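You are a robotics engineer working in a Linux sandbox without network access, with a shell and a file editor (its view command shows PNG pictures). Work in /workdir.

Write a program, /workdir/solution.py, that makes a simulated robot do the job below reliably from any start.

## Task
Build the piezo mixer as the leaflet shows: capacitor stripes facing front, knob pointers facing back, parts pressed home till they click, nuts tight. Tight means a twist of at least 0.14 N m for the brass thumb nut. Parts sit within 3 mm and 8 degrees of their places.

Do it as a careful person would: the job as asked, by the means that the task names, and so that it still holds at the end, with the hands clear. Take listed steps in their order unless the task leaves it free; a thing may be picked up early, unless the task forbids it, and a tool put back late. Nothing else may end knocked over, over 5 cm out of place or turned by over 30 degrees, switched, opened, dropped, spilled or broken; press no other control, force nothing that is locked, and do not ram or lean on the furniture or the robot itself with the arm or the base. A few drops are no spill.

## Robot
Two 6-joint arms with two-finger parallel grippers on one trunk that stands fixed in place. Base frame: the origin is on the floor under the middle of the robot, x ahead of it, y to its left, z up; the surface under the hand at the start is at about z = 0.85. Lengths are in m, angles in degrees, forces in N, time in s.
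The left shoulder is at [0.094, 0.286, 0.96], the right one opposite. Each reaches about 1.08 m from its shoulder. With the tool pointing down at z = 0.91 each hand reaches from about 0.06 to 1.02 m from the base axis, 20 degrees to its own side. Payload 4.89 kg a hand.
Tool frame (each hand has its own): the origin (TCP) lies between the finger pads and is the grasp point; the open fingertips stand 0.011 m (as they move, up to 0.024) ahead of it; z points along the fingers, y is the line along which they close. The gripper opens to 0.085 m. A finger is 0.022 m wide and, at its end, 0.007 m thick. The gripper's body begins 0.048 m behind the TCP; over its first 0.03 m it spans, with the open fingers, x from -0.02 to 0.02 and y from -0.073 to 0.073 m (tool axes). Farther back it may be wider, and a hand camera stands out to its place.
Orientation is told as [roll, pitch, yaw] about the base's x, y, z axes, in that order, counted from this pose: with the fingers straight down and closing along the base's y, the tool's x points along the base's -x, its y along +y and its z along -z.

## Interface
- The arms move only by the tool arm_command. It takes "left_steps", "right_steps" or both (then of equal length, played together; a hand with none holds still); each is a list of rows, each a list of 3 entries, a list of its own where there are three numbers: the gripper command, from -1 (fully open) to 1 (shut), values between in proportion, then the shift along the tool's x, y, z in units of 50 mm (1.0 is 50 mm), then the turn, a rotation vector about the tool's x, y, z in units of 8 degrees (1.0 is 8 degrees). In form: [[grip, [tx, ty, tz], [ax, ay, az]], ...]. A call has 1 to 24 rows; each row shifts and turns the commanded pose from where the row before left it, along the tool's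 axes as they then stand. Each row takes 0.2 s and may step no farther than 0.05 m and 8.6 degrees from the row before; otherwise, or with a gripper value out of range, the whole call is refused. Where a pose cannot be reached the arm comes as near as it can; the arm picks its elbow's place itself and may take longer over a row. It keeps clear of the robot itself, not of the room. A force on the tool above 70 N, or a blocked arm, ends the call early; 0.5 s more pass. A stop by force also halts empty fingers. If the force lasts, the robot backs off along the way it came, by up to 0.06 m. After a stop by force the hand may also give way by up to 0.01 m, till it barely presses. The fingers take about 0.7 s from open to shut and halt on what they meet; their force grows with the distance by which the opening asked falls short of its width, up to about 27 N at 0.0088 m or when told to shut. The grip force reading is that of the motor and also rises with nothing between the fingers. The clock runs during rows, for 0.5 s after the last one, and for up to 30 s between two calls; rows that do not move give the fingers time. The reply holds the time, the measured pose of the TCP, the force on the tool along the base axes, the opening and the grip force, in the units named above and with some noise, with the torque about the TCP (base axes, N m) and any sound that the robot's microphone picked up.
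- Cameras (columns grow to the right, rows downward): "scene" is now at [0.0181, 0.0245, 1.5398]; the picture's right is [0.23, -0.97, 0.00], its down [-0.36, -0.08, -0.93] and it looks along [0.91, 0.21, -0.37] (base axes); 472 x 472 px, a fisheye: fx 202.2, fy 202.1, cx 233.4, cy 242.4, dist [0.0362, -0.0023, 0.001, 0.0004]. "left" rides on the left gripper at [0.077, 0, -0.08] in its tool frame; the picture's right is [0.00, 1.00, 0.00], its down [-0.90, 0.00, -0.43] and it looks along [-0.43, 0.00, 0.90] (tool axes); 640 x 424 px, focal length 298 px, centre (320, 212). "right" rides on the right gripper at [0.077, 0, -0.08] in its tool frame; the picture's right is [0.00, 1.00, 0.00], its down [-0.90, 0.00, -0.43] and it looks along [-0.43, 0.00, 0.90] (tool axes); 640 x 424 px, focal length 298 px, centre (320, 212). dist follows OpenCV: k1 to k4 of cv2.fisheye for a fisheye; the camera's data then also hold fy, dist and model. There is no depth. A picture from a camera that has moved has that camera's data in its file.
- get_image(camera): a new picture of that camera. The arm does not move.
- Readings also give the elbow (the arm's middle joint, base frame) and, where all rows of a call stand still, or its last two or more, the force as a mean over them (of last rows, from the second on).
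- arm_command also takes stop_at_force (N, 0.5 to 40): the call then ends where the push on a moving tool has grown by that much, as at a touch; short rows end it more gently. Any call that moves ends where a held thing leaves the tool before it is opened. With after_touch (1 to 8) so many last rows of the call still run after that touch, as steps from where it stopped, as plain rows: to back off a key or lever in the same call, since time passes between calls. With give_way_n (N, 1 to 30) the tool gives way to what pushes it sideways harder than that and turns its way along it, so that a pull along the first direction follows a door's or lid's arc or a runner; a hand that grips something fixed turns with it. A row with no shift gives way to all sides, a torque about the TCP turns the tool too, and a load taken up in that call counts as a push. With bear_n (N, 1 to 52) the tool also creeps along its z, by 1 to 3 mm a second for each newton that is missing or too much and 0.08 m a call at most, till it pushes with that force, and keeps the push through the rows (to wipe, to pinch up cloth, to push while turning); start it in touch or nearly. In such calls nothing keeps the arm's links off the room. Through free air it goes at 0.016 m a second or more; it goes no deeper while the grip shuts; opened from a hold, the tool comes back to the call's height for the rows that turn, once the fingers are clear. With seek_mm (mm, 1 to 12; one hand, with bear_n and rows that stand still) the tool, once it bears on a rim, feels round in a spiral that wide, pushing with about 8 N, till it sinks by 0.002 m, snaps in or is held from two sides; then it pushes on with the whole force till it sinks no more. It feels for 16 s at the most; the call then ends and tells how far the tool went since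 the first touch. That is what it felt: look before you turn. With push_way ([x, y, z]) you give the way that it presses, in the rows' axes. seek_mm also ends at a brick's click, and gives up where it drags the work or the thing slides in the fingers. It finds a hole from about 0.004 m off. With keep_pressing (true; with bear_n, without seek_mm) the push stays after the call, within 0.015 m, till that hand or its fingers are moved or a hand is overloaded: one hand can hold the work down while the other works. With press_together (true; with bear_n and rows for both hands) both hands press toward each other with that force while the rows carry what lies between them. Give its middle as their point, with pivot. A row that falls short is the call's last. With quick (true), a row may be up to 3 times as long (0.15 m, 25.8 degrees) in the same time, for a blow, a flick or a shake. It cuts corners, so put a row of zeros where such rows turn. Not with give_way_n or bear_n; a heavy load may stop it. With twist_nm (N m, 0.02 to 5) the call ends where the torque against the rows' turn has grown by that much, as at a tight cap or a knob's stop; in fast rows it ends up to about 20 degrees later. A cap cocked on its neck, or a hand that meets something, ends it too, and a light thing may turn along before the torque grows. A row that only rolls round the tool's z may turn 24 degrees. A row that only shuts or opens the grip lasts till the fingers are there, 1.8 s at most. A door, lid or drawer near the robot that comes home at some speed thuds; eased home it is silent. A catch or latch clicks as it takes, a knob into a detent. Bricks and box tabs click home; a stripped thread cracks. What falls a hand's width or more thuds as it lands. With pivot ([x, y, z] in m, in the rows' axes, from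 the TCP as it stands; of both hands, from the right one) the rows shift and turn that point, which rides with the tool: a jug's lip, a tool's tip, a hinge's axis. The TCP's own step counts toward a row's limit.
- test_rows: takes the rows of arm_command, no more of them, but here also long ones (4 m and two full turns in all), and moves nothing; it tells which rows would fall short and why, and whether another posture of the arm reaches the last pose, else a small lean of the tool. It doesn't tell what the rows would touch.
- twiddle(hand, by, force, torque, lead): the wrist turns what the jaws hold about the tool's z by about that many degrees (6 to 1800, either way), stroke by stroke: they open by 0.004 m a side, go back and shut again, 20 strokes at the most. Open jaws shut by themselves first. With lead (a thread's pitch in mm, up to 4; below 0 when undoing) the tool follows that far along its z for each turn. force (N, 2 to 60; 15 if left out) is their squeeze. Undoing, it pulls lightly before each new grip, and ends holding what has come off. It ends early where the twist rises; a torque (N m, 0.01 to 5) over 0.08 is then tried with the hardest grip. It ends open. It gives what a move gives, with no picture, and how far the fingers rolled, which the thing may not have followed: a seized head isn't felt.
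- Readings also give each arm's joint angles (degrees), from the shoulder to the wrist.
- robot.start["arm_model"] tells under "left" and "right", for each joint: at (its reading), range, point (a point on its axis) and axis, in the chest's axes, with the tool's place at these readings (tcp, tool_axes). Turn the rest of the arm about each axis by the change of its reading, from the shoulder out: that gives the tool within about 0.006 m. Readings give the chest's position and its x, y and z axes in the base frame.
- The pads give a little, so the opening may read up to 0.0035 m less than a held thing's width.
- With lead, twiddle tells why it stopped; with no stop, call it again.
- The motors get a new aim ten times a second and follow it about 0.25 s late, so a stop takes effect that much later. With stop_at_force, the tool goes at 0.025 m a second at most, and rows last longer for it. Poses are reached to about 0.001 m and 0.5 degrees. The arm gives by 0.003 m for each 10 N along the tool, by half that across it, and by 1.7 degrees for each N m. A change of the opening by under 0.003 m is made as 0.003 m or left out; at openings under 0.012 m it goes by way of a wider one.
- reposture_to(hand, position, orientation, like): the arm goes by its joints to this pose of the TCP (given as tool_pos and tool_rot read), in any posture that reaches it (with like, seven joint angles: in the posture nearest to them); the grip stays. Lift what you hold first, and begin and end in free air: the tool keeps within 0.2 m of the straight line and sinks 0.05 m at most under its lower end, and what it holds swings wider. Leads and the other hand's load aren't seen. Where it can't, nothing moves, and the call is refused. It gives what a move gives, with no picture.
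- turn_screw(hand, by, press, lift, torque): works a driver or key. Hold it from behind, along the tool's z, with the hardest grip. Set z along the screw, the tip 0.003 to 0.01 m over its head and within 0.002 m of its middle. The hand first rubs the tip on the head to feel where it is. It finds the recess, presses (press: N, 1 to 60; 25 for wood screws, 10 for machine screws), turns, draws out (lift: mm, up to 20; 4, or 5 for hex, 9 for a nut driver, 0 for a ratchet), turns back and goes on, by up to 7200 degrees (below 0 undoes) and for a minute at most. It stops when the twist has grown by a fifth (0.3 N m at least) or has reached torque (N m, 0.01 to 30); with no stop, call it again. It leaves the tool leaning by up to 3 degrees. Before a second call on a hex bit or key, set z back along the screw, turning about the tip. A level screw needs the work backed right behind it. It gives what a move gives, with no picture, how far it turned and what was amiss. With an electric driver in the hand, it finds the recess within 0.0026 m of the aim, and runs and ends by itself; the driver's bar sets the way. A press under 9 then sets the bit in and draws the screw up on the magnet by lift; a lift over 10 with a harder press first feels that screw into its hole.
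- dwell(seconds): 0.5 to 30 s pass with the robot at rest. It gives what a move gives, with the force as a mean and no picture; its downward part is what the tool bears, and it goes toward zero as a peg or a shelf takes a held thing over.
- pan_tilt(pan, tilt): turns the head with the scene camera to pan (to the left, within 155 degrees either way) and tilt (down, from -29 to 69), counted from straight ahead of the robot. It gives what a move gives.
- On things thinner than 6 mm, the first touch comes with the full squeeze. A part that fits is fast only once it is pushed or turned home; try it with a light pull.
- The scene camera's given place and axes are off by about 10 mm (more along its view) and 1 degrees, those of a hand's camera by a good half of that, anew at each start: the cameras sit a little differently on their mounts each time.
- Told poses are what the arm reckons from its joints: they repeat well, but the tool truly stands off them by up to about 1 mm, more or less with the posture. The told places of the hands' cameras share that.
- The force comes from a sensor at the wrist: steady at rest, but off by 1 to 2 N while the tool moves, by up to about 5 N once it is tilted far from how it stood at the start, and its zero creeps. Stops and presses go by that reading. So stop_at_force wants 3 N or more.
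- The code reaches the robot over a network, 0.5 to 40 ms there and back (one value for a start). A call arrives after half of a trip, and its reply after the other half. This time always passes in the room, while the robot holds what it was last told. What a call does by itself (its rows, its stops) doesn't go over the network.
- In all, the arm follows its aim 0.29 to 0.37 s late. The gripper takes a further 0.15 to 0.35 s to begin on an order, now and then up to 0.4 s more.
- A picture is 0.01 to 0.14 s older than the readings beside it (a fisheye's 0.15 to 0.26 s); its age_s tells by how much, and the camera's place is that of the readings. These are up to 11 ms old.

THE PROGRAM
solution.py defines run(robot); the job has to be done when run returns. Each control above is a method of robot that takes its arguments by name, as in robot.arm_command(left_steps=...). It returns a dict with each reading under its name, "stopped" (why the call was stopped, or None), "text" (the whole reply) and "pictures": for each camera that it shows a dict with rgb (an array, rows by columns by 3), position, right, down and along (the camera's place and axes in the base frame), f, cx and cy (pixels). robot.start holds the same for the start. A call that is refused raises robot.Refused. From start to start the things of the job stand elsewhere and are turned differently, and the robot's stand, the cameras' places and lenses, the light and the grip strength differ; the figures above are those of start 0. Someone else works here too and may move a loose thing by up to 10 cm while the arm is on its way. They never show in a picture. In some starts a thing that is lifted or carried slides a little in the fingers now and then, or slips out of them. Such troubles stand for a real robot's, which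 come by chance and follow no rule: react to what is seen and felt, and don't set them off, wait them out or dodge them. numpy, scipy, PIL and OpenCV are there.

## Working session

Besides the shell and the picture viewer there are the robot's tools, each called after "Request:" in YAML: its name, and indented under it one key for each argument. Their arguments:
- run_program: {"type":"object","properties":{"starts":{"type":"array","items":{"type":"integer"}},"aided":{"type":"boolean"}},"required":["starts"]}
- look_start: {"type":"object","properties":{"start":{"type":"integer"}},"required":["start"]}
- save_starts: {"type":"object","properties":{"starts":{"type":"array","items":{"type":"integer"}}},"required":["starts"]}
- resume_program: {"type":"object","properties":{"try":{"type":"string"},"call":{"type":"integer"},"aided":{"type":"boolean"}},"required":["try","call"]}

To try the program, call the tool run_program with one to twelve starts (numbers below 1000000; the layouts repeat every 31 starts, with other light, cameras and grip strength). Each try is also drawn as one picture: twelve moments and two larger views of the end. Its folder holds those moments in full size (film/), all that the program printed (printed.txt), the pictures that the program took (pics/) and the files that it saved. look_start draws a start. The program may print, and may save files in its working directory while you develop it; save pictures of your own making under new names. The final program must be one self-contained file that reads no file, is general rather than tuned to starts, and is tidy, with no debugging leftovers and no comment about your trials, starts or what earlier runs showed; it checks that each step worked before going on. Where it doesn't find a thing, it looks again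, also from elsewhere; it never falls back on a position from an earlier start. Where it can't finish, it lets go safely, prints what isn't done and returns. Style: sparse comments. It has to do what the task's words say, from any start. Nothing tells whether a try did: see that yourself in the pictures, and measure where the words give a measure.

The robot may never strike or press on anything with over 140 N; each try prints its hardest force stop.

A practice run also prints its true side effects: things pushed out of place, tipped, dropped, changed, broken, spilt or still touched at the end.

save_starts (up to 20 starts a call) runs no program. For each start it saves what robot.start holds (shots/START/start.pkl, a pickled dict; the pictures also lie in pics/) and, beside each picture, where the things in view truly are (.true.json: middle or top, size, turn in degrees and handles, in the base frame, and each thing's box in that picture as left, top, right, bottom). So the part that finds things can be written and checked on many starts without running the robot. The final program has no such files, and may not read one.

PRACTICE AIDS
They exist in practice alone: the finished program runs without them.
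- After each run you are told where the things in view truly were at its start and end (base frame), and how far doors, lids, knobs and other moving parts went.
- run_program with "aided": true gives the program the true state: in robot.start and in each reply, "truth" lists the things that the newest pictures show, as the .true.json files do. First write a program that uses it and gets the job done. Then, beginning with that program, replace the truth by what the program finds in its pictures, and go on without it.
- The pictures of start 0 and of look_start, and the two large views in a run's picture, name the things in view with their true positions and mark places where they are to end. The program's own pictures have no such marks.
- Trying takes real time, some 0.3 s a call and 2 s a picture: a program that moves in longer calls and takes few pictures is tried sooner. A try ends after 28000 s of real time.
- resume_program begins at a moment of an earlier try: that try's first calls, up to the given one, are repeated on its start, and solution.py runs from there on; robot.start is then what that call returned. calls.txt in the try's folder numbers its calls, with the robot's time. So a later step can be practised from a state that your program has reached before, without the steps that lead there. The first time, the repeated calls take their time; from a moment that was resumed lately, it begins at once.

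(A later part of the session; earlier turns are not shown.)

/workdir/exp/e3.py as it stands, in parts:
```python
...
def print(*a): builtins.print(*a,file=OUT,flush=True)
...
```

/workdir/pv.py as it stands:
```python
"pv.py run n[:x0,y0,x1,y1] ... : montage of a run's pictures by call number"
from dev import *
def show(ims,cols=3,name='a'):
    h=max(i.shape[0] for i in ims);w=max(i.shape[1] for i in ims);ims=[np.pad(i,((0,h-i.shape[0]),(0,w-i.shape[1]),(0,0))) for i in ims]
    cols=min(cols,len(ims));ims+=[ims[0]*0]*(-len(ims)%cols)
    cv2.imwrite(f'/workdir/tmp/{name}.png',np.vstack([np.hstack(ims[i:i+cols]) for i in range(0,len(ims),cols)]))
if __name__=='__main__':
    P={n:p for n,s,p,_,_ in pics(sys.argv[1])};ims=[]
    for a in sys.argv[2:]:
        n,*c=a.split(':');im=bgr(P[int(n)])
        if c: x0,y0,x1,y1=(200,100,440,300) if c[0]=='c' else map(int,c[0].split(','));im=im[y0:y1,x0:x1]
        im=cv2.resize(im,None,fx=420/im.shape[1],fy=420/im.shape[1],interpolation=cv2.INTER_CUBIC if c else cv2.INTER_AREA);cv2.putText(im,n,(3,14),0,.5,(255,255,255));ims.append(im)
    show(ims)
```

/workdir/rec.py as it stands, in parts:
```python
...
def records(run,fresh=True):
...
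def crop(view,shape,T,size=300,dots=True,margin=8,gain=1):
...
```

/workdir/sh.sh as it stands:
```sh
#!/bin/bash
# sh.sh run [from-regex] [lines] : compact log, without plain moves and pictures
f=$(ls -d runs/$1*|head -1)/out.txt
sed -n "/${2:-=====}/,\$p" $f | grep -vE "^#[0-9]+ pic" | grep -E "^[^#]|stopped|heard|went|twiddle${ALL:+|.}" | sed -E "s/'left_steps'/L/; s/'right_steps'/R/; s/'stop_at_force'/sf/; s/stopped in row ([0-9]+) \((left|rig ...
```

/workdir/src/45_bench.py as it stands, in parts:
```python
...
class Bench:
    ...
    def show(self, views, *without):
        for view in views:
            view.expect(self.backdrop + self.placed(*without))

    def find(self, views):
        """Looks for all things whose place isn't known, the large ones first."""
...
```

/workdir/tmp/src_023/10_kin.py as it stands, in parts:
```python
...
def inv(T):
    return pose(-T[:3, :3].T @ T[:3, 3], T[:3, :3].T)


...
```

Request:
run_program:
  starts: [1,3,5,14,8,10,12,16,20,24]
  aided: true

```text
start 1: the program ran to its end; ended at 1067 s after 562 calls; force stops 0; side effects: mx can2 on the floor; picture: runs/024_start1/film.png
truly, at the start (base frame, m): mixer chassis middle [0.545, 0.287, 0.887], turned 24.0 degrees; mixer panel middle [0.787, 0.331, 0.872], turned -91.0 degrees; block battery middle [0.864, 0.571, 0.859], turned 175.0 degrees; purple capacitor middle [0.619, 0.522, 0.873], turned -90.0 degrees; orange output module middle [0.548, 0.546, 0.862], turned 5.0 degrees; red channel card middle [0.587, 0.67, 0.856], turned -66.0 degrees; yellow channel card middle [0.764, 0.51, 0.856], turned -24.0 degrees; blue channel card middle [0.786, 0.667, 0.856], turned -40.0 degrees; brass thumb nut middle [0.58, 0.124, 0.855],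 turned -72.0 degrees; brass thumb nut middle [0.478, 0.111, 0.855], turned -77.0 degrees; brass thumb nut middle [0.654, 0.131, 0.855], turned -139.0 degrees; brass thumb nut middle [0.593, 0.076, 0.855], turned -68.0 degrees; red level knob middle [0.66, 0.077, 0.858], turned 23.0 degrees; yellow level knob middle [0.814, 0.122, 0.858], turned -141.0 degrees; green level knob middle [0.721, 0.151, 0.858], turned -85.0 degrees; blue level knob middle [0.708, 0.067, 0.858], turned -48.0 degrees
truly, at the end (base frame, m): mixer chassis middle [0.544, 0.287, 0.887], turned 24.0 degrees; mixer panel middle [0.787, 0.331, 0.872], turned -91.0 degrees; block battery middle [0.466, 0.309, 0.877], turned 24.0 degrees; purple capacitor middle [0.53, 0.338, 0.885], turned 24.0 degrees; purple capacitor middle [0.18, 0.657, 0.011], turned -159.0 degrees; orange output module middle [0.548, 0.546, 0.862], turned 5.0 degrees; yellow channel card middle [0.764, 0.51, 0.856], turned -24.0 degrees; red level knob middle [0.66, 0.077, 0.858], turned 23.0 degrees; blue level knob middle [0.708, 0.067, 0.858], turned -48.0 degrees; pink parts rack middle [0.655, 0.57, 0.857], turned -90.0 degrees; sponge middle [0.6, -0.28, 0.866]; battery tester middle [0.61, -0.42, 0.861], turned -90.0 degrees; grey scrap tray middle [0.725, -0.39, 0.862], turned -90.0 degrees
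truly, parts that move: top left small parts cabinet drawer slides from 0 (shut) to 125 (open) mm: 0 at the start, 0 to 0 on the way, 0 at the end; middle left small parts cabinet drawer slides from 0 (shut) to 125 (open) mm: 0 at the start, 0 to 0 on the way, 0 at the end; bottom left small parts cabinet drawer slides from 0 (shut) to 125 (open) mm: 0 at the start, 0 to 0 on the way, 0 at the end
Stopped: the capacitor didn't get into its seat. Not done: capacitor, module
real 1675 cpu 308 from 09:35:52

start 3: the program ran to its end; ended at 749 s after 394 calls; force stops 0; side effects: none; picture: runs/024_start3/film.png
truly, at the start (base frame, m): mixer chassis middle [0.727, 0.167, 0.887], turned -88.0 degrees; mixer panel middle [0.899, 0.232, 0.871], turned 90.0 degrees; block battery middle [0.862, 0.408, 0.859], turned 143.0 degrees; purple capacitor middle [0.718, 0.502, 0.873], turned -96.0 degrees; purple capacitor middle [0.615, 0.347, 0.861], turned -164.0 degrees; orange output module middle [0.759, 0.562, 0.862], turned 109.0 degrees; red channel card middle [0.939, 0.455, 0.856], turned -129.0 degrees; yellow channel card middle [0.602, 0.284, 0.856], turned -97.0 degrees; green channel card middle [0.749, 0.33, 0.856], turned -88.0 degrees; blue channel card middle [0.6, 0.131, 0.856], turned 128.0 degrees; brass thumb nut middle [0.602, 0.074, 0.855], turned -62.0 degrees; brass thumb nut middle [0.614, 0.004, 0.855], turned -6.0 degrees; brass thumb nut middle [0.72, -0.021, 0.855], turned 167.0 degrees; brass thumb nut middle [0.683, -0.064, 0.855], turned -84.0 degrees; red level knob middle [0.831, -0.083, 0.858], turned -67.0 degrees; yellow level knob middle [0.764, -0.086, 0.858], turned -24.0 degrees
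truly, at the end (base frame, m): mixer chassis middle [0.726, 0.167, 0.887], turned -88.0 degrees; mixer panel middle [0.899, 0.232, 0.871], turned 90.0 degrees; block battery middle [0.777, 0.231, 0.877], turned -88.0 degrees; purple capacitor middle [0.779, 0.161, 0.885], turned -88.0 degrees; purple capacitor middle [0.78, 0.119, 0.885], turned -88.0 degrees; orange output module middle [0.741, 0.085, 0.881], turned -178.0 degrees; yellow channel card middle [0.602, 0.284, 0.856], turned -97.0 degrees; green channel card middle [0.749, 0.33, 0.856], turned -88.0 degrees; blue channel card middle [0.6, 0.131, 0.856], turned 128.0 degrees; brass thumb nut middle [0.602, 0.074, 0.855], turned -62.0 degrees; brass thumb nut middle [0.614, 0.004, 0.855], turned -6.0 degrees; brass thumb nut middle [0.72, -0.021, 0.855], turned 167.0 degrees; brass thumb nut middle [0.683, -0.064, 0.855], turned -84.0 degrees; red level knob middle [0.831, -0.083, 0.858], turned -67.0 degrees; yellow level knob middle [0.764, -0.086, 0.858], turned -24.0 degrees; green level knob middle [0.896, 0.01, 0.858], turned -98.0 degrees
real 1352 cpu 161 from 09:35:46

start 5: the program ran to its end; ended at 646 s after 350 calls; force stops 0; side effects: none; picture: runs/024_start5/film.png
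truly, at the start (base frame, m): mixer chassis middle [0.604, 0.165, 0.887], turned -54.0 degrees; mixer panel middle [0.845, 0.162, 0.872], turned -90.0 degrees; block battery middle [0.584, 0.557, 0.859], turned 26.0 degrees; purple capacitor middle [0.712, 0.457, 0.873], turned -93.0 degrees; purple capacitor middle [0.708, 0.361, 0.873], turned -93.0 degrees; orange output module middle [0.501, 0.358, 0.862], turned -16.0 degrees; red channel card middle [0.471, 0.469, 0.856], turned -74.0 degrees; yellow channel card middle [0.75, 0.553, 0.856], turned -139.0 degrees; green channel card middle [0.573, 0.372, 0.856], turned 95.0 degrees; blue channel card middle [0.894, 0.384, 0.856], turned 63.0 degrees; brass thumb nut middle [0.649, -0.013, 0.855], turned -86.0 degrees; brass thumb nut middle [0.588, -0.09, 0.855], turned -59.0 degrees; brass thumb nut middle [0.588, -0.024, 0.855], turned -70.0 degrees; brass thumb nut middle [0.706, -0.072, 0.855], turned 131.0 degrees; red level knob middle [0.756, -0.082, 0.858], turned -41.0 degrees; yellow level knob middle [0.828, -0.045, 0.858], turned -169.0 degrees
truly, at the end (base frame, m): mixer chassis middle [0.604, 0.166, 0.887], turned -54.0 degrees; mixer panel middle [0.845, 0.162, 0.872], turned -90.0 degrees; block battery middle [0.584, 0.557, 0.859], turned 26.0 degrees; orange output module middle [0.501, 0.358, 0.862], turned -16.0 degrees; blue channel card middle [0.621, 0.143, 0.888], turned 126.0 degrees; brass thumb nut middle [0.649, -0.013, 0.855], turned -86.0 degrees; brass thumb nut middle [0.588, -0.09, 0.855], turned -59.0 degrees; brass thumb nut middle [0.588, -0.024, 0.855], turned -70.0 degrees; blue level knob middle [0.668, -0.161, 0.858], turned -35.0 degrees; sponge middle [0.65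, -0.43, 0.866]; sprung tester contact middle [0.64, -0.545, 0.868], slid to -0.0 (shut 0.0, open 0.003); battery tester middle [0.66, -0.57, 0.861], turned -90.0 degrees
truly, parts that move: sprung tester contact slides from 0 (shut) to 3 (open) mm: -0 at the start, -0 to -0 on the way, -0 at the end
real 1186 cpu 111 from 09:36:23

start 14: the program ran to its end; ended at 306 s after 167 calls; force stops 0; side effects: none; picture: runs/024_start14/film.png
truly, at the start (base frame, m): mixer chassis middle [0.77, 0.175, 0.887], turned -90.0 degrees; mixer panel middle [0.94, 0.161, 0.872], turned -91.0 degrees; block battery middle [0.918, 0.343, 0.859], turned -11.0 degrees; purple capacitor middle [0.769, 0.468, 0.873], turned -90.0 degrees; purple capacitor middle [0.767, 0.317, 0.861], turned -86.0 degrees; orange output module middle [0.662, 0.514, 0.862], turned 108.0 degrees; red channel card middle [0.725, 0.401, 0.856], turned -1.0 degrees; yellow channel card middle [0.643, 0.242, 0.856], turned 73.0 degrees; green channel card middle [0.673, 0.353, 0.856], turned 24.0 degrees; blue channel card middle [1.026, 0.455, 0.856], turned -19.0 degrees; brass thumb nut middle [0.685, 0.003, 0.855], turned -81.0 degrees; brass thumb nut middle [0.662, -0.046, 0.855], turned 173.0 degrees; brass thumb nut middle [0.781, -0.002, 0.855], turned -83.0 degrees; brass thumb nut middle [0.726, -0.064, 0.855], turned -108.0 degrees; red level knob middle [0.846, -0.119, 0.858], turned -54.0 degrees; yellow level knob middle [0.901, -0.02, 0.858], turned -180.0 degrees
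truly, at the end (base frame, m): mixer chassis middle [0.77, 0.175, 0.887], turned -90.0 degrees; mixer panel middle [0.94, 0.161, 0.872], turned -91.0 degrees; block battery middle [0.918, 0.343, 0.859], turned -11.0 degrees; purple capacitor middle [0.767, 0.317, 0.861], turned -86.0 degrees; red channel card middle [0.77, 0.255, 0.888], turned -90.0 degrees; yellow channel card middle [0.77, 0.229, 0.879], turned 90.0 degrees; green channel card middle [0.673, 0.353, 0.856], turned 24.0 degrees; brass thumb nut middle [0.685, 0.003, 0.855], turned -81.0 degrees; pink parts rack middle [0.805, 0.42, 0.857], turned -90.0 degrees; piezo mixer leaflet middle [1.139, 0.175, 0.983], turned -90.0 degrees
Stopped: there is no way to take the yellow card. Not done: yellow card, green card, blue card
real 712 cpu 108 from 09:35:11

start 8: the program ran to its end; ended at 771 s after 426 calls; force stops 0; side effects: none; picture: runs/024_start8/film.png
truly, at the start (base frame, m): mixer chassis middle [0.72, 0.275, 0.887], turned -90.0 degrees; mixer panel middle [0.898, 0.275, 0.872], turned -90.0 degrees; block battery middle [0.858, 0.452, 0.859], turned -92.0 degrees; purple capacitor middle [0.719, 0.568, 0.873], turned -90.0 degrees; purple capacitor middle [0.719, 0.472, 0.873], turned -90.0 degrees; orange output module middle [0.851, 0.638, 0.862], turned -32.0 degrees; red channel card middle [0.583, 0.61, 0.856], turned 10.0 degrees; yellow channel card middle [0.543, 0.515, 0.856], turned -15.0 degrees; green channel card middle [0.568, 0.4, 0.856], turned -164.0 degrees; blue channel card middle [0.576, 0.288, 0.856], turned 62.0 degrees; brass thumb nut middle [0.638, 0.09, 0.855], turned -77.0 degrees; brass thumb nut middle [0.654, 0.048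, 0.855], turned 125.0 degrees; brass thumb nut middle [0.77, 0.084, 0.855], turned -107.0 degrees; brass thumb nut middle [0.624, -0.005, 0.855], turned -77.0 degrees; red level knob middle [0.774, 0.019, 0.858], turned -30.0 degrees; yellow level knob middle [0.873, 0.092, 0.858], turned -176.0 degrees
truly, at the end (base frame, m): mixer chassis middle [0.719, 0.275, 0.887], turned -90.0 degrees; mixer panel middle [0.898, 0.275, 0.872], turned -90.0 degrees; block battery middle [0.858, 0.452, 0.859], turned -92.0 degrees; purple capacitor middle [0.772, 0.267, 0.885], turned -90.0 degrees; purple capacitor middle [0.771, 0.225, 0.885], turned -90.0 degrees; orange output module middle [0.731, 0.193, 0.881], turned -90.0 degrees; red channel card middle [0.72, 0.355, 0.888], turned 90.0 degrees; yellow channel card middle [0.543, 0.515, 0.856], turned -15.0 degrees; green channel card middle [0.568, 0.4, 0.856], turned -164.0 degrees; blue channel card middle [0.576, 0.288, 0.856], turned 62.0 degrees; brass thumb nut middle [0.638, 0.09, 0.855], turned -77.0 degrees; brass thumb nut middle [0.654, 0.048, 0.855], turned 125.0 degrees; brass thumb nut middle [0.77, 0.084, 0.855], turned -107.0 degrees; brass thumb nut middle [0.624, -0.005, 0.855], turned -77.0 degrees; yellow level knob middle [0.873, 0.092, 0.858], turned -176.0 degrees; green level knob middle [0.722, 0.085, 0.858], turned -87.0 degrees
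real 1341 cpu 146 from 09:36:28

start 10: the program ran to its end; ended at 745 s after 398 calls; force stops 0; side effects: none; picture: runs/024_start10/film.png
truly, at the start (base frame, m): mixer chassis middle [0.703, 0.183, 0.887], turned -130.0 degrees; mixer panel middle [0.945, 0.153, 0.872], turned -92.0 degrees; block battery middle [0.996, 0.341, 0.859], turned -69.0 degrees; purple capacitor middle [0.776, 0.476, 0.873], turned -90.0 degrees; purple capacitor middle [0.775, 0.38, 0.873], turned -90.0 degrees; orange output module middle [0.701, 0.382, 0.862], turned 136.0 degrees; red channel card middle [0.824, 0.544, 0.856], turned 128.0 degrees; yellow channel card middle [0.677, 0.504, 0.856], turned 110.0 degrees; green channel card middle [0.602, 0.381, 0.856], turned -96.0 degrees; blue channel card middle [0.963, 0.449, 0.856], turned 145.0 degrees; brass thumb nut middle [0.683, -0.039, 0.855], turned -121.0 degrees; brass thumb nut middle [0.736, -0.049, 0.855], turned -118.0 degrees; brass thumb nut middle [0.736, -0.004, 0.855], turned -17.0 degrees; brass thumb nut middle [0.803, -0.035, 0.855], turned -76.0 degrees; red level knob middle [0.882, -0.071, 0.858], turned -56.0 degrees; yellow level knob middle [0.898, -0.014, 0.858], turned -161.0 degrees
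truly, at the end (base frame, m): mixer chassis middle [0.701, 0.182, 0.887], turned -130.0 degrees; mixer panel middle [0.702, 0.182, 0.92], turned -130.0 degrees; purple capacitor middle [0.776, 0.476, 0.873], turned -90.0 degrees; orange output module middle [0.701, 0.382, 0.862], turned 136.0 degrees; red channel card middle [0.824, 0.544, 0.856], turned 128.0 degrees; green channel card middle [0.602, 0.381, 0.856], turned -96.0 degrees; brass thumb nut middle [0.728, 0.312, 0.917], turned -100.0 degrees; brass thumb nut middle [0.736, -0.004, 0.855], turned -17.0 degrees; red level knob middle [0.717, 0.273, 0.921], turned -129.0 degrees; yellow level knob middle [0.694, 0.245, 0.921], turned -131.0 degrees; green level knob middle [0.791, 0.006, 0.858], turned -108.0 degrees
real 1337 cpu 104 from 09:35:52

start 12: the program ran to its end; ended at 678 s after 369 calls; force stops 0; side effects: none; picture: runs/024_start12/film.png
truly, at the start (base frame, m): mixer chassis middle [0.77, 0.175, 0.887], turned -90.0 degrees; mixer panel middle [0.944, 0.194, 0.872], turned -90.0 degrees; block battery middle [0.888, 0.559, 0.859], turned -152.0 degrees; purple capacitor middle [0.793, 0.485, 0.873], turned -89.0 degrees; purple capacitor middle [0.795, 0.389, 0.873], turned -89.0 degrees; orange output module middle [0.974, 0.457, 0.862], turned -139.0 degrees; red channel card middle [0.999, 0.396, 0.856], turned 92.0 degrees; yellow channel card middle [0.785, 0.354, 0.861], turned -93.0 degrees; green channel card middle [0.633, 0.374, 0.856], turned -93.0 degrees; blue channel card middle [0.61, 0.158, 0.856], turned -91.0 degrees; brass thumb nut middle [0.701, -0.045, 0.855], turned -56.0 degrees; brass thumb nut middle [0.675, -0.103, 0.855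], turned -94.0 degrees; brass thumb nut middle [0.744, -0.051, 0.855], turned -66.0 degrees; brass thumb nut middle [0.676, 0.01, 0.855], turned -15.0 degrees; red level knob middle [0.805, 0.003, 0.858], turned -79.0 degrees; yellow level knob middle [0.93, -0.009, 0.858], turned -136.0 degrees
truly, at the end (base frame, m): mixer chassis middle [0.77, 0.175, 0.887], turned -90.0 degrees; mixer panel middle [0.771, 0.175, 0.92], turned -90.0 degrees; green channel card middle [0.633, 0.374, 0.856], turned -93.0 degrees; blue channel card middle [0.61, 0.158, 0.856], turned -91.0 degrees; brass thumb nut middle [0.675, -0.103, 0.855], turned -94.0 degrees; brass thumb nut middle [0.833, 0.058, 0.917], turned 71.0 degrees; brass thumb nut middle [0.676, 0.01, 0.855], turned -15.0 degrees; red level knob middle [0.805, 0.003, 0.858], turned -79.0 degrees; yellow level knob middle [0.93, -0.009, 0.858], turned -136.0 degrees; green level knob middle [0.724, 0.183, 0.921], turned -93.0 degrees; blue level knob middle [0.876, -0.138, 0.858], turned -41.0 degrees; large black knob middle [0.735, 0.101, 0.921], turned -91.0 degrees
truly, parts that move: bottom left small parts cabinet drawer slides from 0 (shut) to 125 (open) mm: 0 at the start, 0 to 0 on the way, 0 at the end; middle left small parts cabinet drawer slides from 0 (shut) to 125 (open) mm: 0 at the start, 0 to 0 on the way, 0 at the end; top left small parts cabinet drawer slides from 0 (shut) to 125 (open) mm: 0 at the start, 0 to 0 on the way, 0 at the end
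real 1315 cpu 113 from 09:35:10

start 16: the program ran to its end; ended at 817 s after 473 calls; force stops 0; side effects: none; picture: runs/024_start16/film.png
truly, at the start (base frame, m): mixer chassis middle [0.665, 0.222, 0.887], turned 85.0 degrees; mixer panel middle [0.898, 0.225, 0.872], turned -90.0 degrees; block battery middle [0.879, 0.574, 0.859], turned 112.0 degrees; purple capacitor middle [0.719, 0.518, 0.873], turned -90.0 degrees; purple capacitor middle [0.719, 0.422, 0.873], turned -90.0 degrees; orange output module middle [0.668, 0.553, 0.862], turned -17.0 degrees; red channel card middle [0.875, 0.471, 0.856], turned 9.0 degrees; yellow channel card middle [0.858, 0.403, 0.856], turned 108.0 degrees; green channel card middle [0.949, 0.421, 0.856], turned 134.0 degrees; blue channel card middle [0.654, 0.444, 0.856], turned 133.0 degrees; brass thumb nut middle [0.64, 0.047, 0.855], turned -100.0 degrees; brass thumb nut middle [0.658, -0.028, 0.855], turned -101.0 degrees; brass thumb nut middle [0.788, 0.096, 0.855], turned -105.0 degrees; brass thumb nut middle [0.754, 0.028, 0.855], turned -76.0 degrees; red level knob middle [0.709, -0.021, 0.858], turned -56.0 degrees; yellow level knob middle [0.803, -0.011, 0.858], turned -152.0 degrees
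truly, at the end (base frame, m): mixer chassis middle [0.663, 0.227, 0.887], turned 82.0 degrees; mixer panel middle [0.898, 0.225, 0.872], turned -90.0 degrees; block battery middle [0.603, 0.173, 0.877], turned 82.0 degrees; orange output module middle [0.663, 0.31, 0.881], turned -8.0 degrees; green channel card middle [0.662, 0.219, 0.888], turned -99.0 degrees; blue channel card middle [0.664, 0.245, 0.881], turned 82.0 degrees; brass thumb nut middle [0.64, 0.047, 0.855], turned -100.0 degrees; brass thumb nut middle [0.788, 0.096, 0.855], turned -105.0 degrees; brass thumb nut middle [0.754, 0.028, 0.855], turned -76.0 degrees; blue level knob middle [0.811, 0.055, 0.858], turned 10.0 degrees; pink parts rack middle [0.755, 0.47, 0.857], turned -90.0 degrees; sponge middle [0.7, -0.38, 0.866]; battery tester middle [0.71, -0.52, 0.861], turned -90.0 degrees
Stopped: there is no way to take the blue card. Not done: blue card
real 1399 cpu 142 from 09:35:52

start 20: the program ran to its end; ended at 954 s after 524 calls; force stops 0; side effects: mx knob red on the floor; picture: runs/024_start20/film.png
truly, at the start (base frame, m): mixer chassis middle [0.663, 0.22, 0.887], turned -1.0 degrees; mixer panel middle [0.895, 0.269, 0.872], turned -90.0 degrees; block battery middle [0.594, 0.58, 0.859], turned 83.0 degrees; purple capacitor middle [0.824, 0.541, 0.873], turned -73.0 degrees; purple capacitor middle [0.686, 0.436, 0.861], turned 95.0 degrees; orange output module middle [0.7, 0.5, 0.862], turned -88.0 degrees; red channel card middle [0.687, 0.631, 0.856], turned -148.0 degrees; yellow channel card middle [0.91, 0.63, 0.856], turned -157.0 degrees; green channel card middle [0.636, 0.354, 0.856], turned -131.0 degrees; blue channel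 card middle [0.565, 0.367, 0.856], turned -137.0 degrees; brass thumb nut middle [0.663, 0.105, 0.855], turned -65.0 degrees; brass thumb nut middle [0.635, 0.061, 0.855], turned -108.0 degrees; brass thumb nut middle [0.772, 0.103, 0.855], turned -82.0 degrees; brass thumb nut middle [0.719, 0.089, 0.855], turned 94.0 degrees; red level knob middle [0.896, 0.033, 0.858], turned -26.0 degrees; yellow level knob middle [0.836, 0.043, 0.858], turned 22.0 degrees
truly, at the end (base frame, m): mixer chassis middle [0.66, 0.218, 0.887], turned -1.0 degrees; mixer panel middle [0.66, 0.219, 0.92], turned -1.0 degrees; block battery middle [0.594, 0.58, 0.859], turned 83.0 degrees; brass thumb nut middle [0.663, 0.105, 0.855], turned -65.0 degrees; brass thumb nut middle [0.772, 0.103, 0.855], turned -82.0 degrees; brass thumb nut middle [0.719, 0.089, 0.855], turned 94.0 degrees; yellow level knob middle [0.836, 0.043, 0.858], turned 22.0 degrees; green level knob middle [0.823, 0.112, 0.858], turned -99.0 degrees; blue level knob middle [0.751, 0.008, 0.858], turned -62.0 degrees; large black knob middle [0.898, -0.018, 0.858], turned -136.0 degrees; spare control knob middle [1.016, -0.15, 0.869], turned -61.0 degrees; top left small parts cabinet drawer middle [1.061, -0.191, 1.082], slid to 0.0 (shut 0.0, open 0.125); small spare piezo disc middle [1.062, -0.173, 0.959], turned -90.0 degrees; middle left small parts cabinet drawer middle [1.061, -0.191, 0.985], slid to 0.0 (shut 0.0, open 0.125); blue parts tray middle [0.815, -0.24, 0.861], turned -90.0 degrees; small spare piezo disc middle [1.042, -0.208, 0.959], turned -90.0 degrees
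truly, parts that move: middle middle small parts cabinet drawer slides from 0 (shut) to 125 (open) mm: 0 at the start, 0 to 0 on the way, 0 at the end; bottom middle small parts cabinet drawer slides from 0 (shut) to 125 (open) mm: 0 at the start, 0 to 0 on the way, 0 at the end; bottom left small parts cabinet drawer slides from 0 (shut) to 125 (open) mm: 0 at the start, 0 to 0 on the way, 0 at the end; top left small parts cabinet drawer slides from 0 (shut) to 125 (open) mm: 0 at the start, 0 to 0 on the way, 0 at the end; middle left small parts cabinet drawer slides from 0 (shut) to 125 (open) mm: 0 at the start, 0 to 0 on the way, 0 at the end
Stopped: the red knob can't be found. Not done: red knob, blue knob, black knob
real 1686 cpu 123 from 09:35:08

start 24: the program ran to its end; ended at 901 s after 463 calls; force stops 0; side effects: none; picture: runs/024_start24/film.png
truly, at the start (base frame, m): mixer chassis middle [0.624, 0.165, 0.887], turned -94.0 degrees; mixer panel middle [0.898, 0.175, 0.872], turned -90.0 degrees; block battery middle [0.904, 0.349, 0.859], turned -115.0 degrees; purple capacitor middle [0.693, 0.44, 0.873], turned -86.0 degrees; purple capacitor middle [0.7, 0.345, 0.873], turned -86.0 degrees; orange output module middle [0.498, 0.404, 0.862], turned -74.0 degrees; red channel card middle [0.918, 0.505, 0.856], turned 172.0 degrees; yellow channel card middle [0.916, 0.433, 0.856], turned 54.0 degrees; green channel card middle [0.788, 0.172, 0.856], turned -174.0 degrees; blue channel card middle [0.688, 0.552, 0.856], turned -106.0 degrees; brass thumb nut middle [0.599, -0.08, 0.855], turned -101.0 degrees; brass thumb nut middle [0.784, 0.036, 0.855], turned 164.0 degrees; brass thumb nut middle [0.663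, -0.082, 0.855], turned -138.0 degrees; red level knob middle [0.744, -0.074, 0.858], turned -86.0 degrees; yellow level knob middle [0.759, -0.016, 0.858], turned -126.0 degrees; green level knob middle [0.849, 0.013, 0.858], turned -83.0 degrees
truly, at the end (base frame, m): mixer chassis middle [0.624, 0.166, 0.887], turned -94.0 degrees; mixer panel middle [0.898, 0.175, 0.872], turned -90.0 degrees; block battery middle [0.904, 0.349, 0.859], turned -115.0 degrees; purple capacitor middle [0.673, 0.112, 0.885], turned -94.0 degrees; purple capacitor middle [0.676, 0.154, 0.885], turned -94.0 degrees; orange output module middle [0.498, 0.404, 0.862], turned -74.0 degrees; red channel card middle [0.918, 0.505, 0.856], turned 172.0 degrees; yellow channel card middle [0.628, 0.211, 0.888], turned 85.0 degrees; green channel card middle [0.601, 0.188, 0.887], turned 57.0 degrees; brass thumb nut middle [0.766, 0.084, 0.855], turned -101.0 degrees; brass thumb nut middle [0.599, -0.08, 0.855], turned -101.0 degrees; brass thumb nut middle [0.784, 0.036, 0.855], turned 164.0 degrees; large black knob middle [0.82, -0.129, 0.858], turned -89.0 degrees; pink parts rack middle [0.733, 0.395, 0.857], turned -86.0 degrees; panel rest middle [0.898, 0.175, 0.856], turned -90.0 degrees; sponge middle [0.7, -0.43, 0.866]
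Stopped: there is no way to take the green card. Not done: green card
real 1575 cpu 211 from 09:35:10
```

```bash
cd /workdir && export OMP_NUM_THREADS=1 PYTHONPATH=/workdir:$PYTHONPATH && W=170 bash sh.sh 024_start14 "===== yellow" 45; echo; W=170 bash sh.sh 024_start16 "===== blue" 40; echo;  W=170 bash sh.sh 024_start24 "===== green" 40
```

```text
===== yellow card cpu 81
plan yellow card True [('right', (3.4), ([-19.9, 0 , 17 , 10 , 0 , -0.9])), ('left', (5.7), ([0 , 0 , 37.2, 0 , 0 , -10 ]))]
 track yellow card [0.5 -1.5 0 0 0 0.7] f0.84 l1.72 3125 E[-0.2 -0.7 -0.2] tilt 90/90 yaw -0.4
 track yellow card [0.2 0 0 0 0 0 ] f0.78 l1.64 5911 E[-0.1 -0.7 -0.2] tilt 90/90 yaw -0.5
 held yellow card [0 0.1 0 0 0 0 ] f0.70 l1.44 E[0.1 -0.8 -0.2] tilt 90/91 yaw 61.1
 alt [0.1 0.1 -0.1 0 -0.4 0 ] 0.00
#78 t152.7 {R: 24} p[0.6185, 0.1376, 0.9456] F[-0.3, 0.9, 2.0] w0.0 g20.3 the held thing left the tool
TROUBLE the yellow card slipped out of the fingers
found yellow card [556.7 243.9 855.8] [-10 0 0] True 1.63 E[-0.3 0.9 -0.2] tilt 90/90 yaw 13.3
plan yellow card True [('right', (2.1), ([-19 , 0 , 15.7, 10 , 0 , 0 ])), ('left', (6.5), ([0 , 0 , 37.2, 0 , 0 , -10 ]))]
 track yellow card [0.3 -1.1 0 0 0 -0.1] f0.82 l1.69 3320 E[0 -0.2 -0.2] tilt 90/90 yaw 13.3
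 track yellow card [0.1 -0.2 0 0 0 -0.2] f0.76 l1.63 6169 E[0.1 -0.4 -0.2] tilt 90/90 yaw 13.1
 held yellow card [0.3 0 0 0 0 0 ] f0.70 l1.25 E[-0.7 -0.1 -0.2] tilt 90/90 yaw 59.0
 alt [0.4 0 -0.1 0 -0.7 0 ] -0.00
 held yellow card [0.1 0 0 0 0 0 ] f0.86 l1.17 E[0.8 -0.2 -0.5] tilt 45/45 yaw 0.5
 alt [0 0 0.2 0 -0.6 0 ] 0.01
 offered [-0.2 -0.4 0.3 -0.1 0 0.1] f0.78 l1.02 E[0.5 -0.6 -0.2] tilt 45/45 yaw 0.6
 offered [-0.1 0 0 0 0 0 ] f0.76 l1.04 E[0.4 -0.5 -0.3] tilt 45/45 yaw 0.6
 held yellow card [-0.3 -0.1 0 0 0 0 ] f0.73 l1.16 E[0.7 -0.4 0.6] tilt 45/45 yaw -0.4
 alt [-0.2 0 0.7 0 2.9 0.1] 0.05
 held yellow card [-0.1 0 0 0 0 0.1] f0.74 l0.71 E[0.6 0.4 -0.4] tilt 0/0 yaw 0.3
 alt [-0.8 0.1 0.8 0 -0.1 0.1] 0.03
 track chassis [0.4 0 0 0 0 -0.1] f0.69 l1.57 79569 E[0.6 0.1 0 ] tilt 0/0 yaw 0.1
SABOTAGE 2 3
TROUBLE the yellow card slipped out of the fingers
found yellow card [768.5 229.8 880.8] [-10 0 -0] True 1.5 E[-1.5 0.8 1.8] tilt 90/107 yaw 1.6
TROUBLE there is no way to take the yellow card
found yellow card [769.9 229.4 878.6] [9.6 0.3 -2.6] False 1.03 E[-0.1 0.4 -0.4] tilt 105/107 yaw 0.6
TROUBLE there is no way to take the yellow card
found yellow card [770.3 229.1 879.8] [-9.6 -0.3 -2.8] False 1.12 E[0.3 0.1 0.8] tilt 106/107 yaw 0.2
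TROUBLE there is no way to take the yellow card
found yellow card [770.8 229 878.5] [-9.6 -0.1 -2.6] False 1.06 E[0.8 0 -0.5] tilt 105/107 yaw 0.1
TROUBLE there is no way to take the yellow card
found yellow card [770.5 229.1 879.4] [9.7 0.1 -2.6] False 1.06 E[0.5 0.1 0.4] tilt 105/107 yaw 0.2
TROUBLE there is no way to take the yellow card
found yellow card [770.5 228.9 879.6] [-9.5 0 -3 ] False 1.05 E[0.5 -0.1 0.6] tilt 107/107 yaw 0.4
TROUBLE there is no way to take the yellow card
found yellow card [770.7 229.3 879.8] [-9.5 -0.1 -3.1] False 1.13 E[0.7 0.3 0.8] tilt 108/107 yaw -0.0
TROUBLE there is no way to take the yellow card

===== blue card cpu 102
plan blue card False [('left', (2.1), ([-19 , 0 , 15.7, 10 , 0 , 0 ]))]
 track blue card [0.3 -0.8 0 0 0 1 ] f0.74 l1.58 3084 E[0.2 0.3 -0.2] tilt 90/90 yaw 0.3
 track blue card [-0.1 -0.2 0 0 0 -0.3] f0.75 l1.61 5646 E[0 0.1 -0.2] tilt 90/90 yaw -0.0
 held blue card [-0.1 0 0 0 0 -0.1] f0.74 l1.28 E[0.4 0.3 -0.2] tilt 90/90 yaw -60.5
 alt [-0.3 0 0.3 0 0.1 -0.1] 0.01
#373 t658.6 {L: 12} p[0.4397, 0.0256, 0.9689] F[0.2, 0.0, -0.2] w0.0 g12.9 heard: thud the held thing left the tool
TROUBLE the blue card slipped out of the fingers
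found blue card [458.6 29.8 855.8] [-10 0 0] True 1.64 E[0.6 -0.2 -0.2] tilt 90/90 yaw -18.5
plan blue card True [('right', (0.7), ([-19 , 0 , 15.7, 10 , 0 , 0 ])), ('left', (6.7), ([0 , 0 , 37.2, 0 , 0 , -10 ]))]
 track blue card [-0.5 1.1 0 0 0 -0.6] f0.75 l1.57 3247 E[-0.1 0.9 -0.2] tilt 90/90 yaw -19.1
 track blue card [0.3 -0.8 0 0 0 0 ] f0.73 l1.47 5938 E[0.2 0.1 -0.2] tilt 90/90 yaw -19.1
 held blue card [0.1 0.1 0 0 0 0.1] f0.59 l1.35 E[0.2 0.2 -0.2] tilt 90/90 yaw -1.2
 alt [-0.1 0.1 0.3 0 0.2 0.1] 0.01
 held blue card [0 -0.1 0 0 0 0 ] f0.72 l1.26 E[-0.2 -1.5 0 ] tilt 45/45 yaw 0.6
 alt [-0.4 0 0.7 0 -0.3 0 ] 0.02
 offered [0.4 0.9 -0.7 0 0 0.1] f0.78 l0.98 E[0.2 -0.6 -0.7] tilt 45/45 yaw 0.7
 offered [0 -0.1 0.1 0 0 0 ] f0.79 l1.13 E[0.1 -0.7 -0.7] tilt 45/45 yaw 0.8
 held blue card [0 0 0 0 0 0] f0.72 l1.18 E[0.1 -0.8 -0.6] tilt 46/45 yaw 0.2
 alt [0.3 0 0.3 0 2.6 0 ] 0.03
 held blue card [0.3 0 0 0 0 0 ] f0.57 l0.44 E[0.2 0.5 2.9] tilt 0/0 yaw -0.0
 alt [0.8 0 1.1 0 -1.7 0 ] 0.13
 track chassis [0.7 1.5 0 0 0 0.5] f0.72 l1.64 82489 E[0.4 0.5 0 ] tilt 0/0 yaw -0.4
 held blue card [0.6 0 0 0 0 0 ] f0.60 l0.47 E[-0.2 0.7 3.4] tilt 0/0 yaw 0.1
 alt [0.6 0 1 0 -1.6 0 ] 0.11
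 track chassis [-0.2 0.1 0 0 0 0.1] f0.71 l1.59 132605 E[0.3 0.6 0 ] tilt 0/0 yaw -0.3
SABOTAGE 0 1
TROUBLE the blue card slipped out of the fingers
found blue card [664.3 244.7 880.9] [-10 0 -0] True 1.16 E[0.3 -0.3 -0.1] tilt 90/114 yaw -9.9
TROUBLE there is no way to take the blue card
found blue card [664.2 245.3 881.2] [-9.2 -0.4 -4 ] False 1.37 E[0.2 0.3 0.2] tilt 113/114 yaw -5.7
TROUBLE there is no way to take the blue card
found blue card [664.4 245.2 880.9] [9.2 0.4 -3.9] False 1.3 E[0.4 0.2 -0.1] tilt 113/114 yaw -5.8
TROUBLE there is no way to take the blue card
found blue card [664.3 245.1 880.8] [-9.2 -0.3 -3.9] False 1.32 E[0.3 0.1 -0.2] tilt 113/114 yaw -5.5
TROUBLE there is no way to take the blue card
found blue card [664.7 245.2 881.3] [-9.2 -0.4 -3.9] False 1.33 E[0.7 0.2 0.3] tilt 113/114 yaw -5.6
TROUBLE there is no way to take the blue card
found blue card [664.2 245.1 881.5] [-9.2 -0.3 -3.9] False 1.31 E[0.2 0.1 0.5] tilt 113/114 yaw -5.5
TROUBLE there is no way to take the blue card

===== green card cpu 122
plan green card True [('left', (0.5), ([-19 , 0 , 15.7, 10 , 0 , 0 ])), ('right', (6.6), ([0 , 0 , 37.2, 0 , 0 , -10 ]))]
 track green card [0.4 -0.1 0 0 0 -0.9] f0.73 l1.89 3621 E[-0.3 -0.7 -0.2] tilt 90/90 yaw -0.5
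 track green card [0.1 0 0 0 0 0 ] f0.72 l1.67 7162 E[-0.2 -0.7 -0.2] tilt 90/90 yaw -0.6
 held green card [0 0 0 0 0 0] f0.74 l1.47 E[-0.2 -0.3 -0.2] tilt 90/90 yaw -66.5
 alt [-0.4 0 0.5 0 -1.5 0 ] 0.05
 held green card [-0.4 0 0 0 0 0 ] f0.65 l0.98 E[-0.6 -0.4 0.1] tilt 45/45 yaw 0.2
 alt [-0.6 0 0.4 0 0.8 0 ] 0.01
 offered [0.6 0.2 0.6 -0.1 -0.1 0.1] f0.79 l1.06 E[0 -0.2 0.7] tilt 45/45 yaw 0.4
 offered [0 0 0 0 0 0.1] f0.76 l1.08 E[0 -0.2 0.6] tilt 45/45 yaw 0.5
 held green card [0 0 0 0 0 -0.1] f0.61 l1.14 E[0 -1.3 0.6] tilt 45/45 yaw -0.3
 alt [-0.4 0 1.1 0 0.2 0 ] 0.04
 held green card [0.1 0.1 0 0 0 0 ] f0.41 l0.20 E[0.5 -0.6 6.7] tilt 0/1 yaw -0.4
 alt [0.5 0 2.1 0 -1.6 0 ] 0.11
 track chassis [0.1 0.3 0 0 0 0 ] f0.70 l1.60 87780 E[1.4 0.3 0 ] tilt 0/0 yaw -0.3
SABOTAGE 3 3
TROUBLE the green card slipped out of the fingers
found green card [632.2 188.8 888.2] [-4.7 -0.5 8.8] False 0.71 E[-1.8 -0.2 5.2] tilt 28/34 yaw -1.2
found green card [633.4 188.7 883.3] [5.7 0 8.2] False 0.85 E[-0.6 -0.3 0.3] tilt 35/34 yaw -0.6
plan green card False [('left', (13.8), ([25.2, 8.4, 17.2, -7.9, -1.5, -6 ]))]
 track green card [-0.7 0.1 -0.3 2.6 1.8 0.8] f0.70 l0.30 3494 E[-1.1 -0.6 0.2] tilt 32/34 yaw 1.5
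 guess green card [-0.2 0.4 1.8 0.9 0.5 -0.4] 0.76 0.74 E[-1.2 -0.4 2 ] tilt 31/34 yaw 1.4
 track green card [0.2 -0.2 -0.1 -1.5 -0.3 0 ] f0.66 l0.33 5424 E[-1 -0.6 -0.1] tilt 34/34 yaw 1.3
 guess green card [-0.1 -7.5 6.6 14.3 156.7 84.4] 0.73 0.52 E[-0.8 -3.5 -2.1] tilt 90/34 yaw 10.7
#369 t715.1 {L: 1} p[0.6407, 0.1703, 0.9031] F[0.0, -0.9, 1.1] w0.0 g36.2 the held thing left the tool
TROUBLE the fingers didn't close on the green card as expected
found green card [601.3 187.4 886.8] [-3.8 1.8 9.1] False 0.83 E[0.3 -0.6 -0.2] tilt 25/24 yaw 0.4
TROUBLE there is no way to take the green card
found green card [601.2 187.6 887.8] [-3.7 1.6 9.1] False 0.83 E[0.2 -0.4 0.8] tilt 24/24 yaw 0.2
TROUBLE there is no way to take the green card
found green card [600.7 187.5 886.5] [3.6 -1.6 9.2] False 0.87 E[-0.3 -0.5 -0.5] tilt 23/24 yaw -0.2
TROUBLE there is no way to take the green card
found green card [610.2 179.5 898.9] [-1.3 9.8 -1.2] False 0.61 E[9.2 -8.5 11.9] tilt 97/24 yaw -2.2
found green card [601.3 191.9 886.5] [-5.5 -8.3 0.9] False 0.97 E[0.3 3.9 -0.5] tilt 85/24 yaw 4.7
found green card [600.3 187.7 886 ] [-3.6 1.4 9.2] False 0.69 E[-0.7 -0.3 -1 ] tilt 23/24 yaw -0.9
found green card [601 187.7 886.2] [3.7 -1.6 9.1] False 0.83 E[0 -0.3 -0.8] tilt 24/24 yaw -0.2
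TROUBLE there is no way to take the green card
found green card [600.9 187.5 886.5] [3.6 -1.6 9.2] False 0.9 E[-0.1 -0.5 -0.5] tilt 23/24 yaw -0.1
TROUBLE there is no way to take the green card
found green card [601.8 189.6 888.4] [-5.2 1.6 8.4] False 0.52 E[0.8 1.6 1.4] tilt 33/24 yaw 2.2
```

```bash
cd /workdir && export OMP_NUM_THREADS=1 PYTHONPATH=/workdir:$PYTHONPATH && cat > tmp/nw.py <<'E'
from rec import *
ims=[]
for run,name in (('024_start14','yellow card'),('024_start16','blue card'),('024_start24','green card')):
    R=[r for r in records(run) if r[1]=='find']
    r=R[-1] if '24' not in run[-3:] else R[-2]
    n,_,b,args,truth,tn=r;V=args()[0];b.find(V)
    t=next(t for t in b.things if t.name==name)
    print(run,n,t.pose is not None and (inv(b.things[0].pose)@t.pose).round(3))
    for v in V: ims.append(crop(v,t.form.shape,t.pose,330,margin=70,dots=False,gain=1.3))
show(ims,3)
E
python tmp/nw.py
```

```text
024_start14 162 [[-0.27 -0.02 -0.96 -0.04]
 [-0.05  1.   -0.01  0.  ]
 [ 0.96  0.04 -0.27  0.03]
 [ 0.    0.    0.    1.  ]]
024_start16 459 [[ 0.4  -0.07 -0.92  0.03]
 [-0.   -1.    0.08  0.  ]
 [-0.92 -0.03 -0.4   0.04]
 [ 0.    0.    0.    1.  ]]
024_start24 441 FalseTraceback (most recent call last):
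  File "/workdir/tmp/nw.py", line 9, in <module>
    for v in V: ims.append(crop(v,t.form.shape,t.pose,330,margin=70,dots=False,gain=1.3))
                           ~~~~^^^^^^^^^^^^^^^^^^^^^^^^^^^^^^^^^^^^^^^^^^^^^^^^^^^^^^^^^
  File "/workdir/rec.py", line 31, in crop
    px=view.project(apply(T,shape.outer));c=(px.min(0)+px.max(0))/2;h=np.ptp(px,axis=0).max()/2+margin;s=size/2/h
                    ~~~~~^^^^^^^^^^^^^^^
  File "/workdir/src/10_kin.py", line 49, in apply
    return np.asarray(points) @ T[:3, :3].T + T[:3, 3]
                                ~^^^^^^^^
TypeError: 'NoneType' object is not subscriptable
```

View /workdir/tmp/a.png

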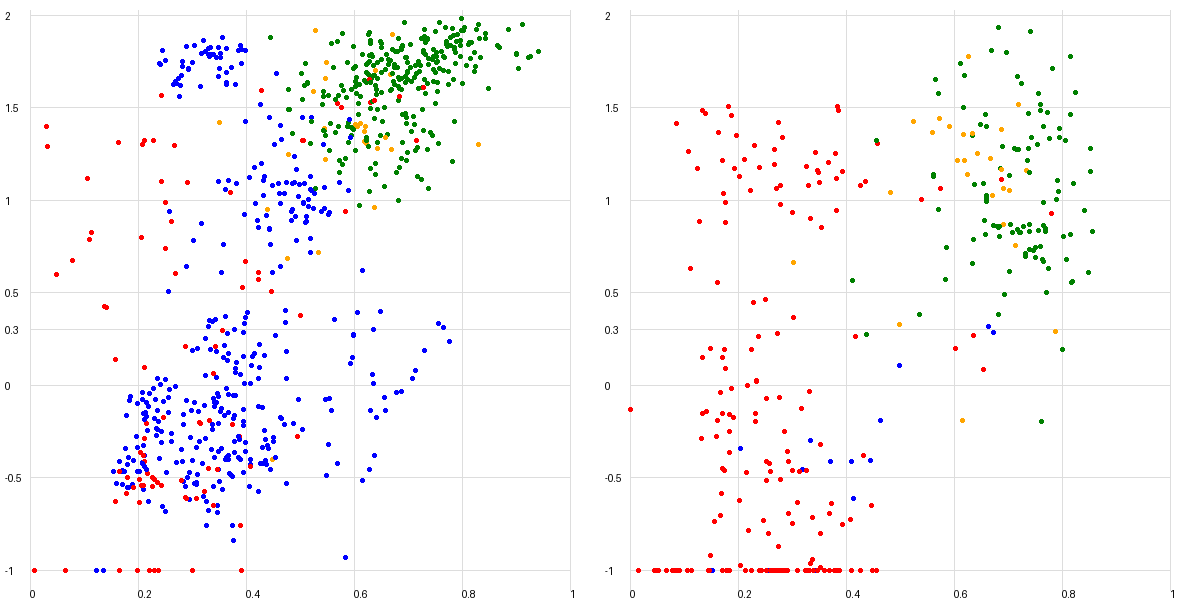

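```bash
cd /workdir && export OMP_NUM_THREADS=1 PYTHONPATH=/workdir:$PYTHONPATH && cat > tmp/nw.py <<'E'
from rec import *
ims=[]
for run,name in (('024_start14','yellow card'),('024_start16','blue card'),('024_start24','green card')):
    R=[r for r in records(run) if r[1]=='find']
    r=R[-1] if '24' not in run[-3:] else R[-3]
    n,_,b,args,truth,tn=r;V=args()[0];b.find(V)
    t=next(t for t in b.things if t.name==name)
    if t.pose is None: t.pose=t.last_seen
    print(run,n,t.pose is not None and (inv(b.things[0].pose)@t.pose).round(3))
    for v in V: ims.append(crop(v,t.form.shape,t.pose,330,margin=70,dots=False,gain=1.3))
show(ims,3)
E
python tmp/nw.py
```

```text
024_start14 162 [[-0.27 -0.02 -0.96 -0.04]
 [-0.05  1.   -0.01  0.  ]
 [ 0.96  0.04 -0.27  0.03]
 [ 0.    0.    0.    1.  ]]
024_start16 459 [[ 0.4  -0.07 -0.92  0.03]
 [-0.   -1.    0.08  0.  ]
 [-0.92 -0.03 -0.4   0.04]
 [ 0.    0.    0.    1.  ]]
024_start24 433 [[-0.81 -0.53  0.24 -0.02]
 [ 0.45 -0.83 -0.33 -0.02]
 [ 0.37 -0.16  0.92  0.03]
 [ 0.    0.    0.    1.  ]]
```

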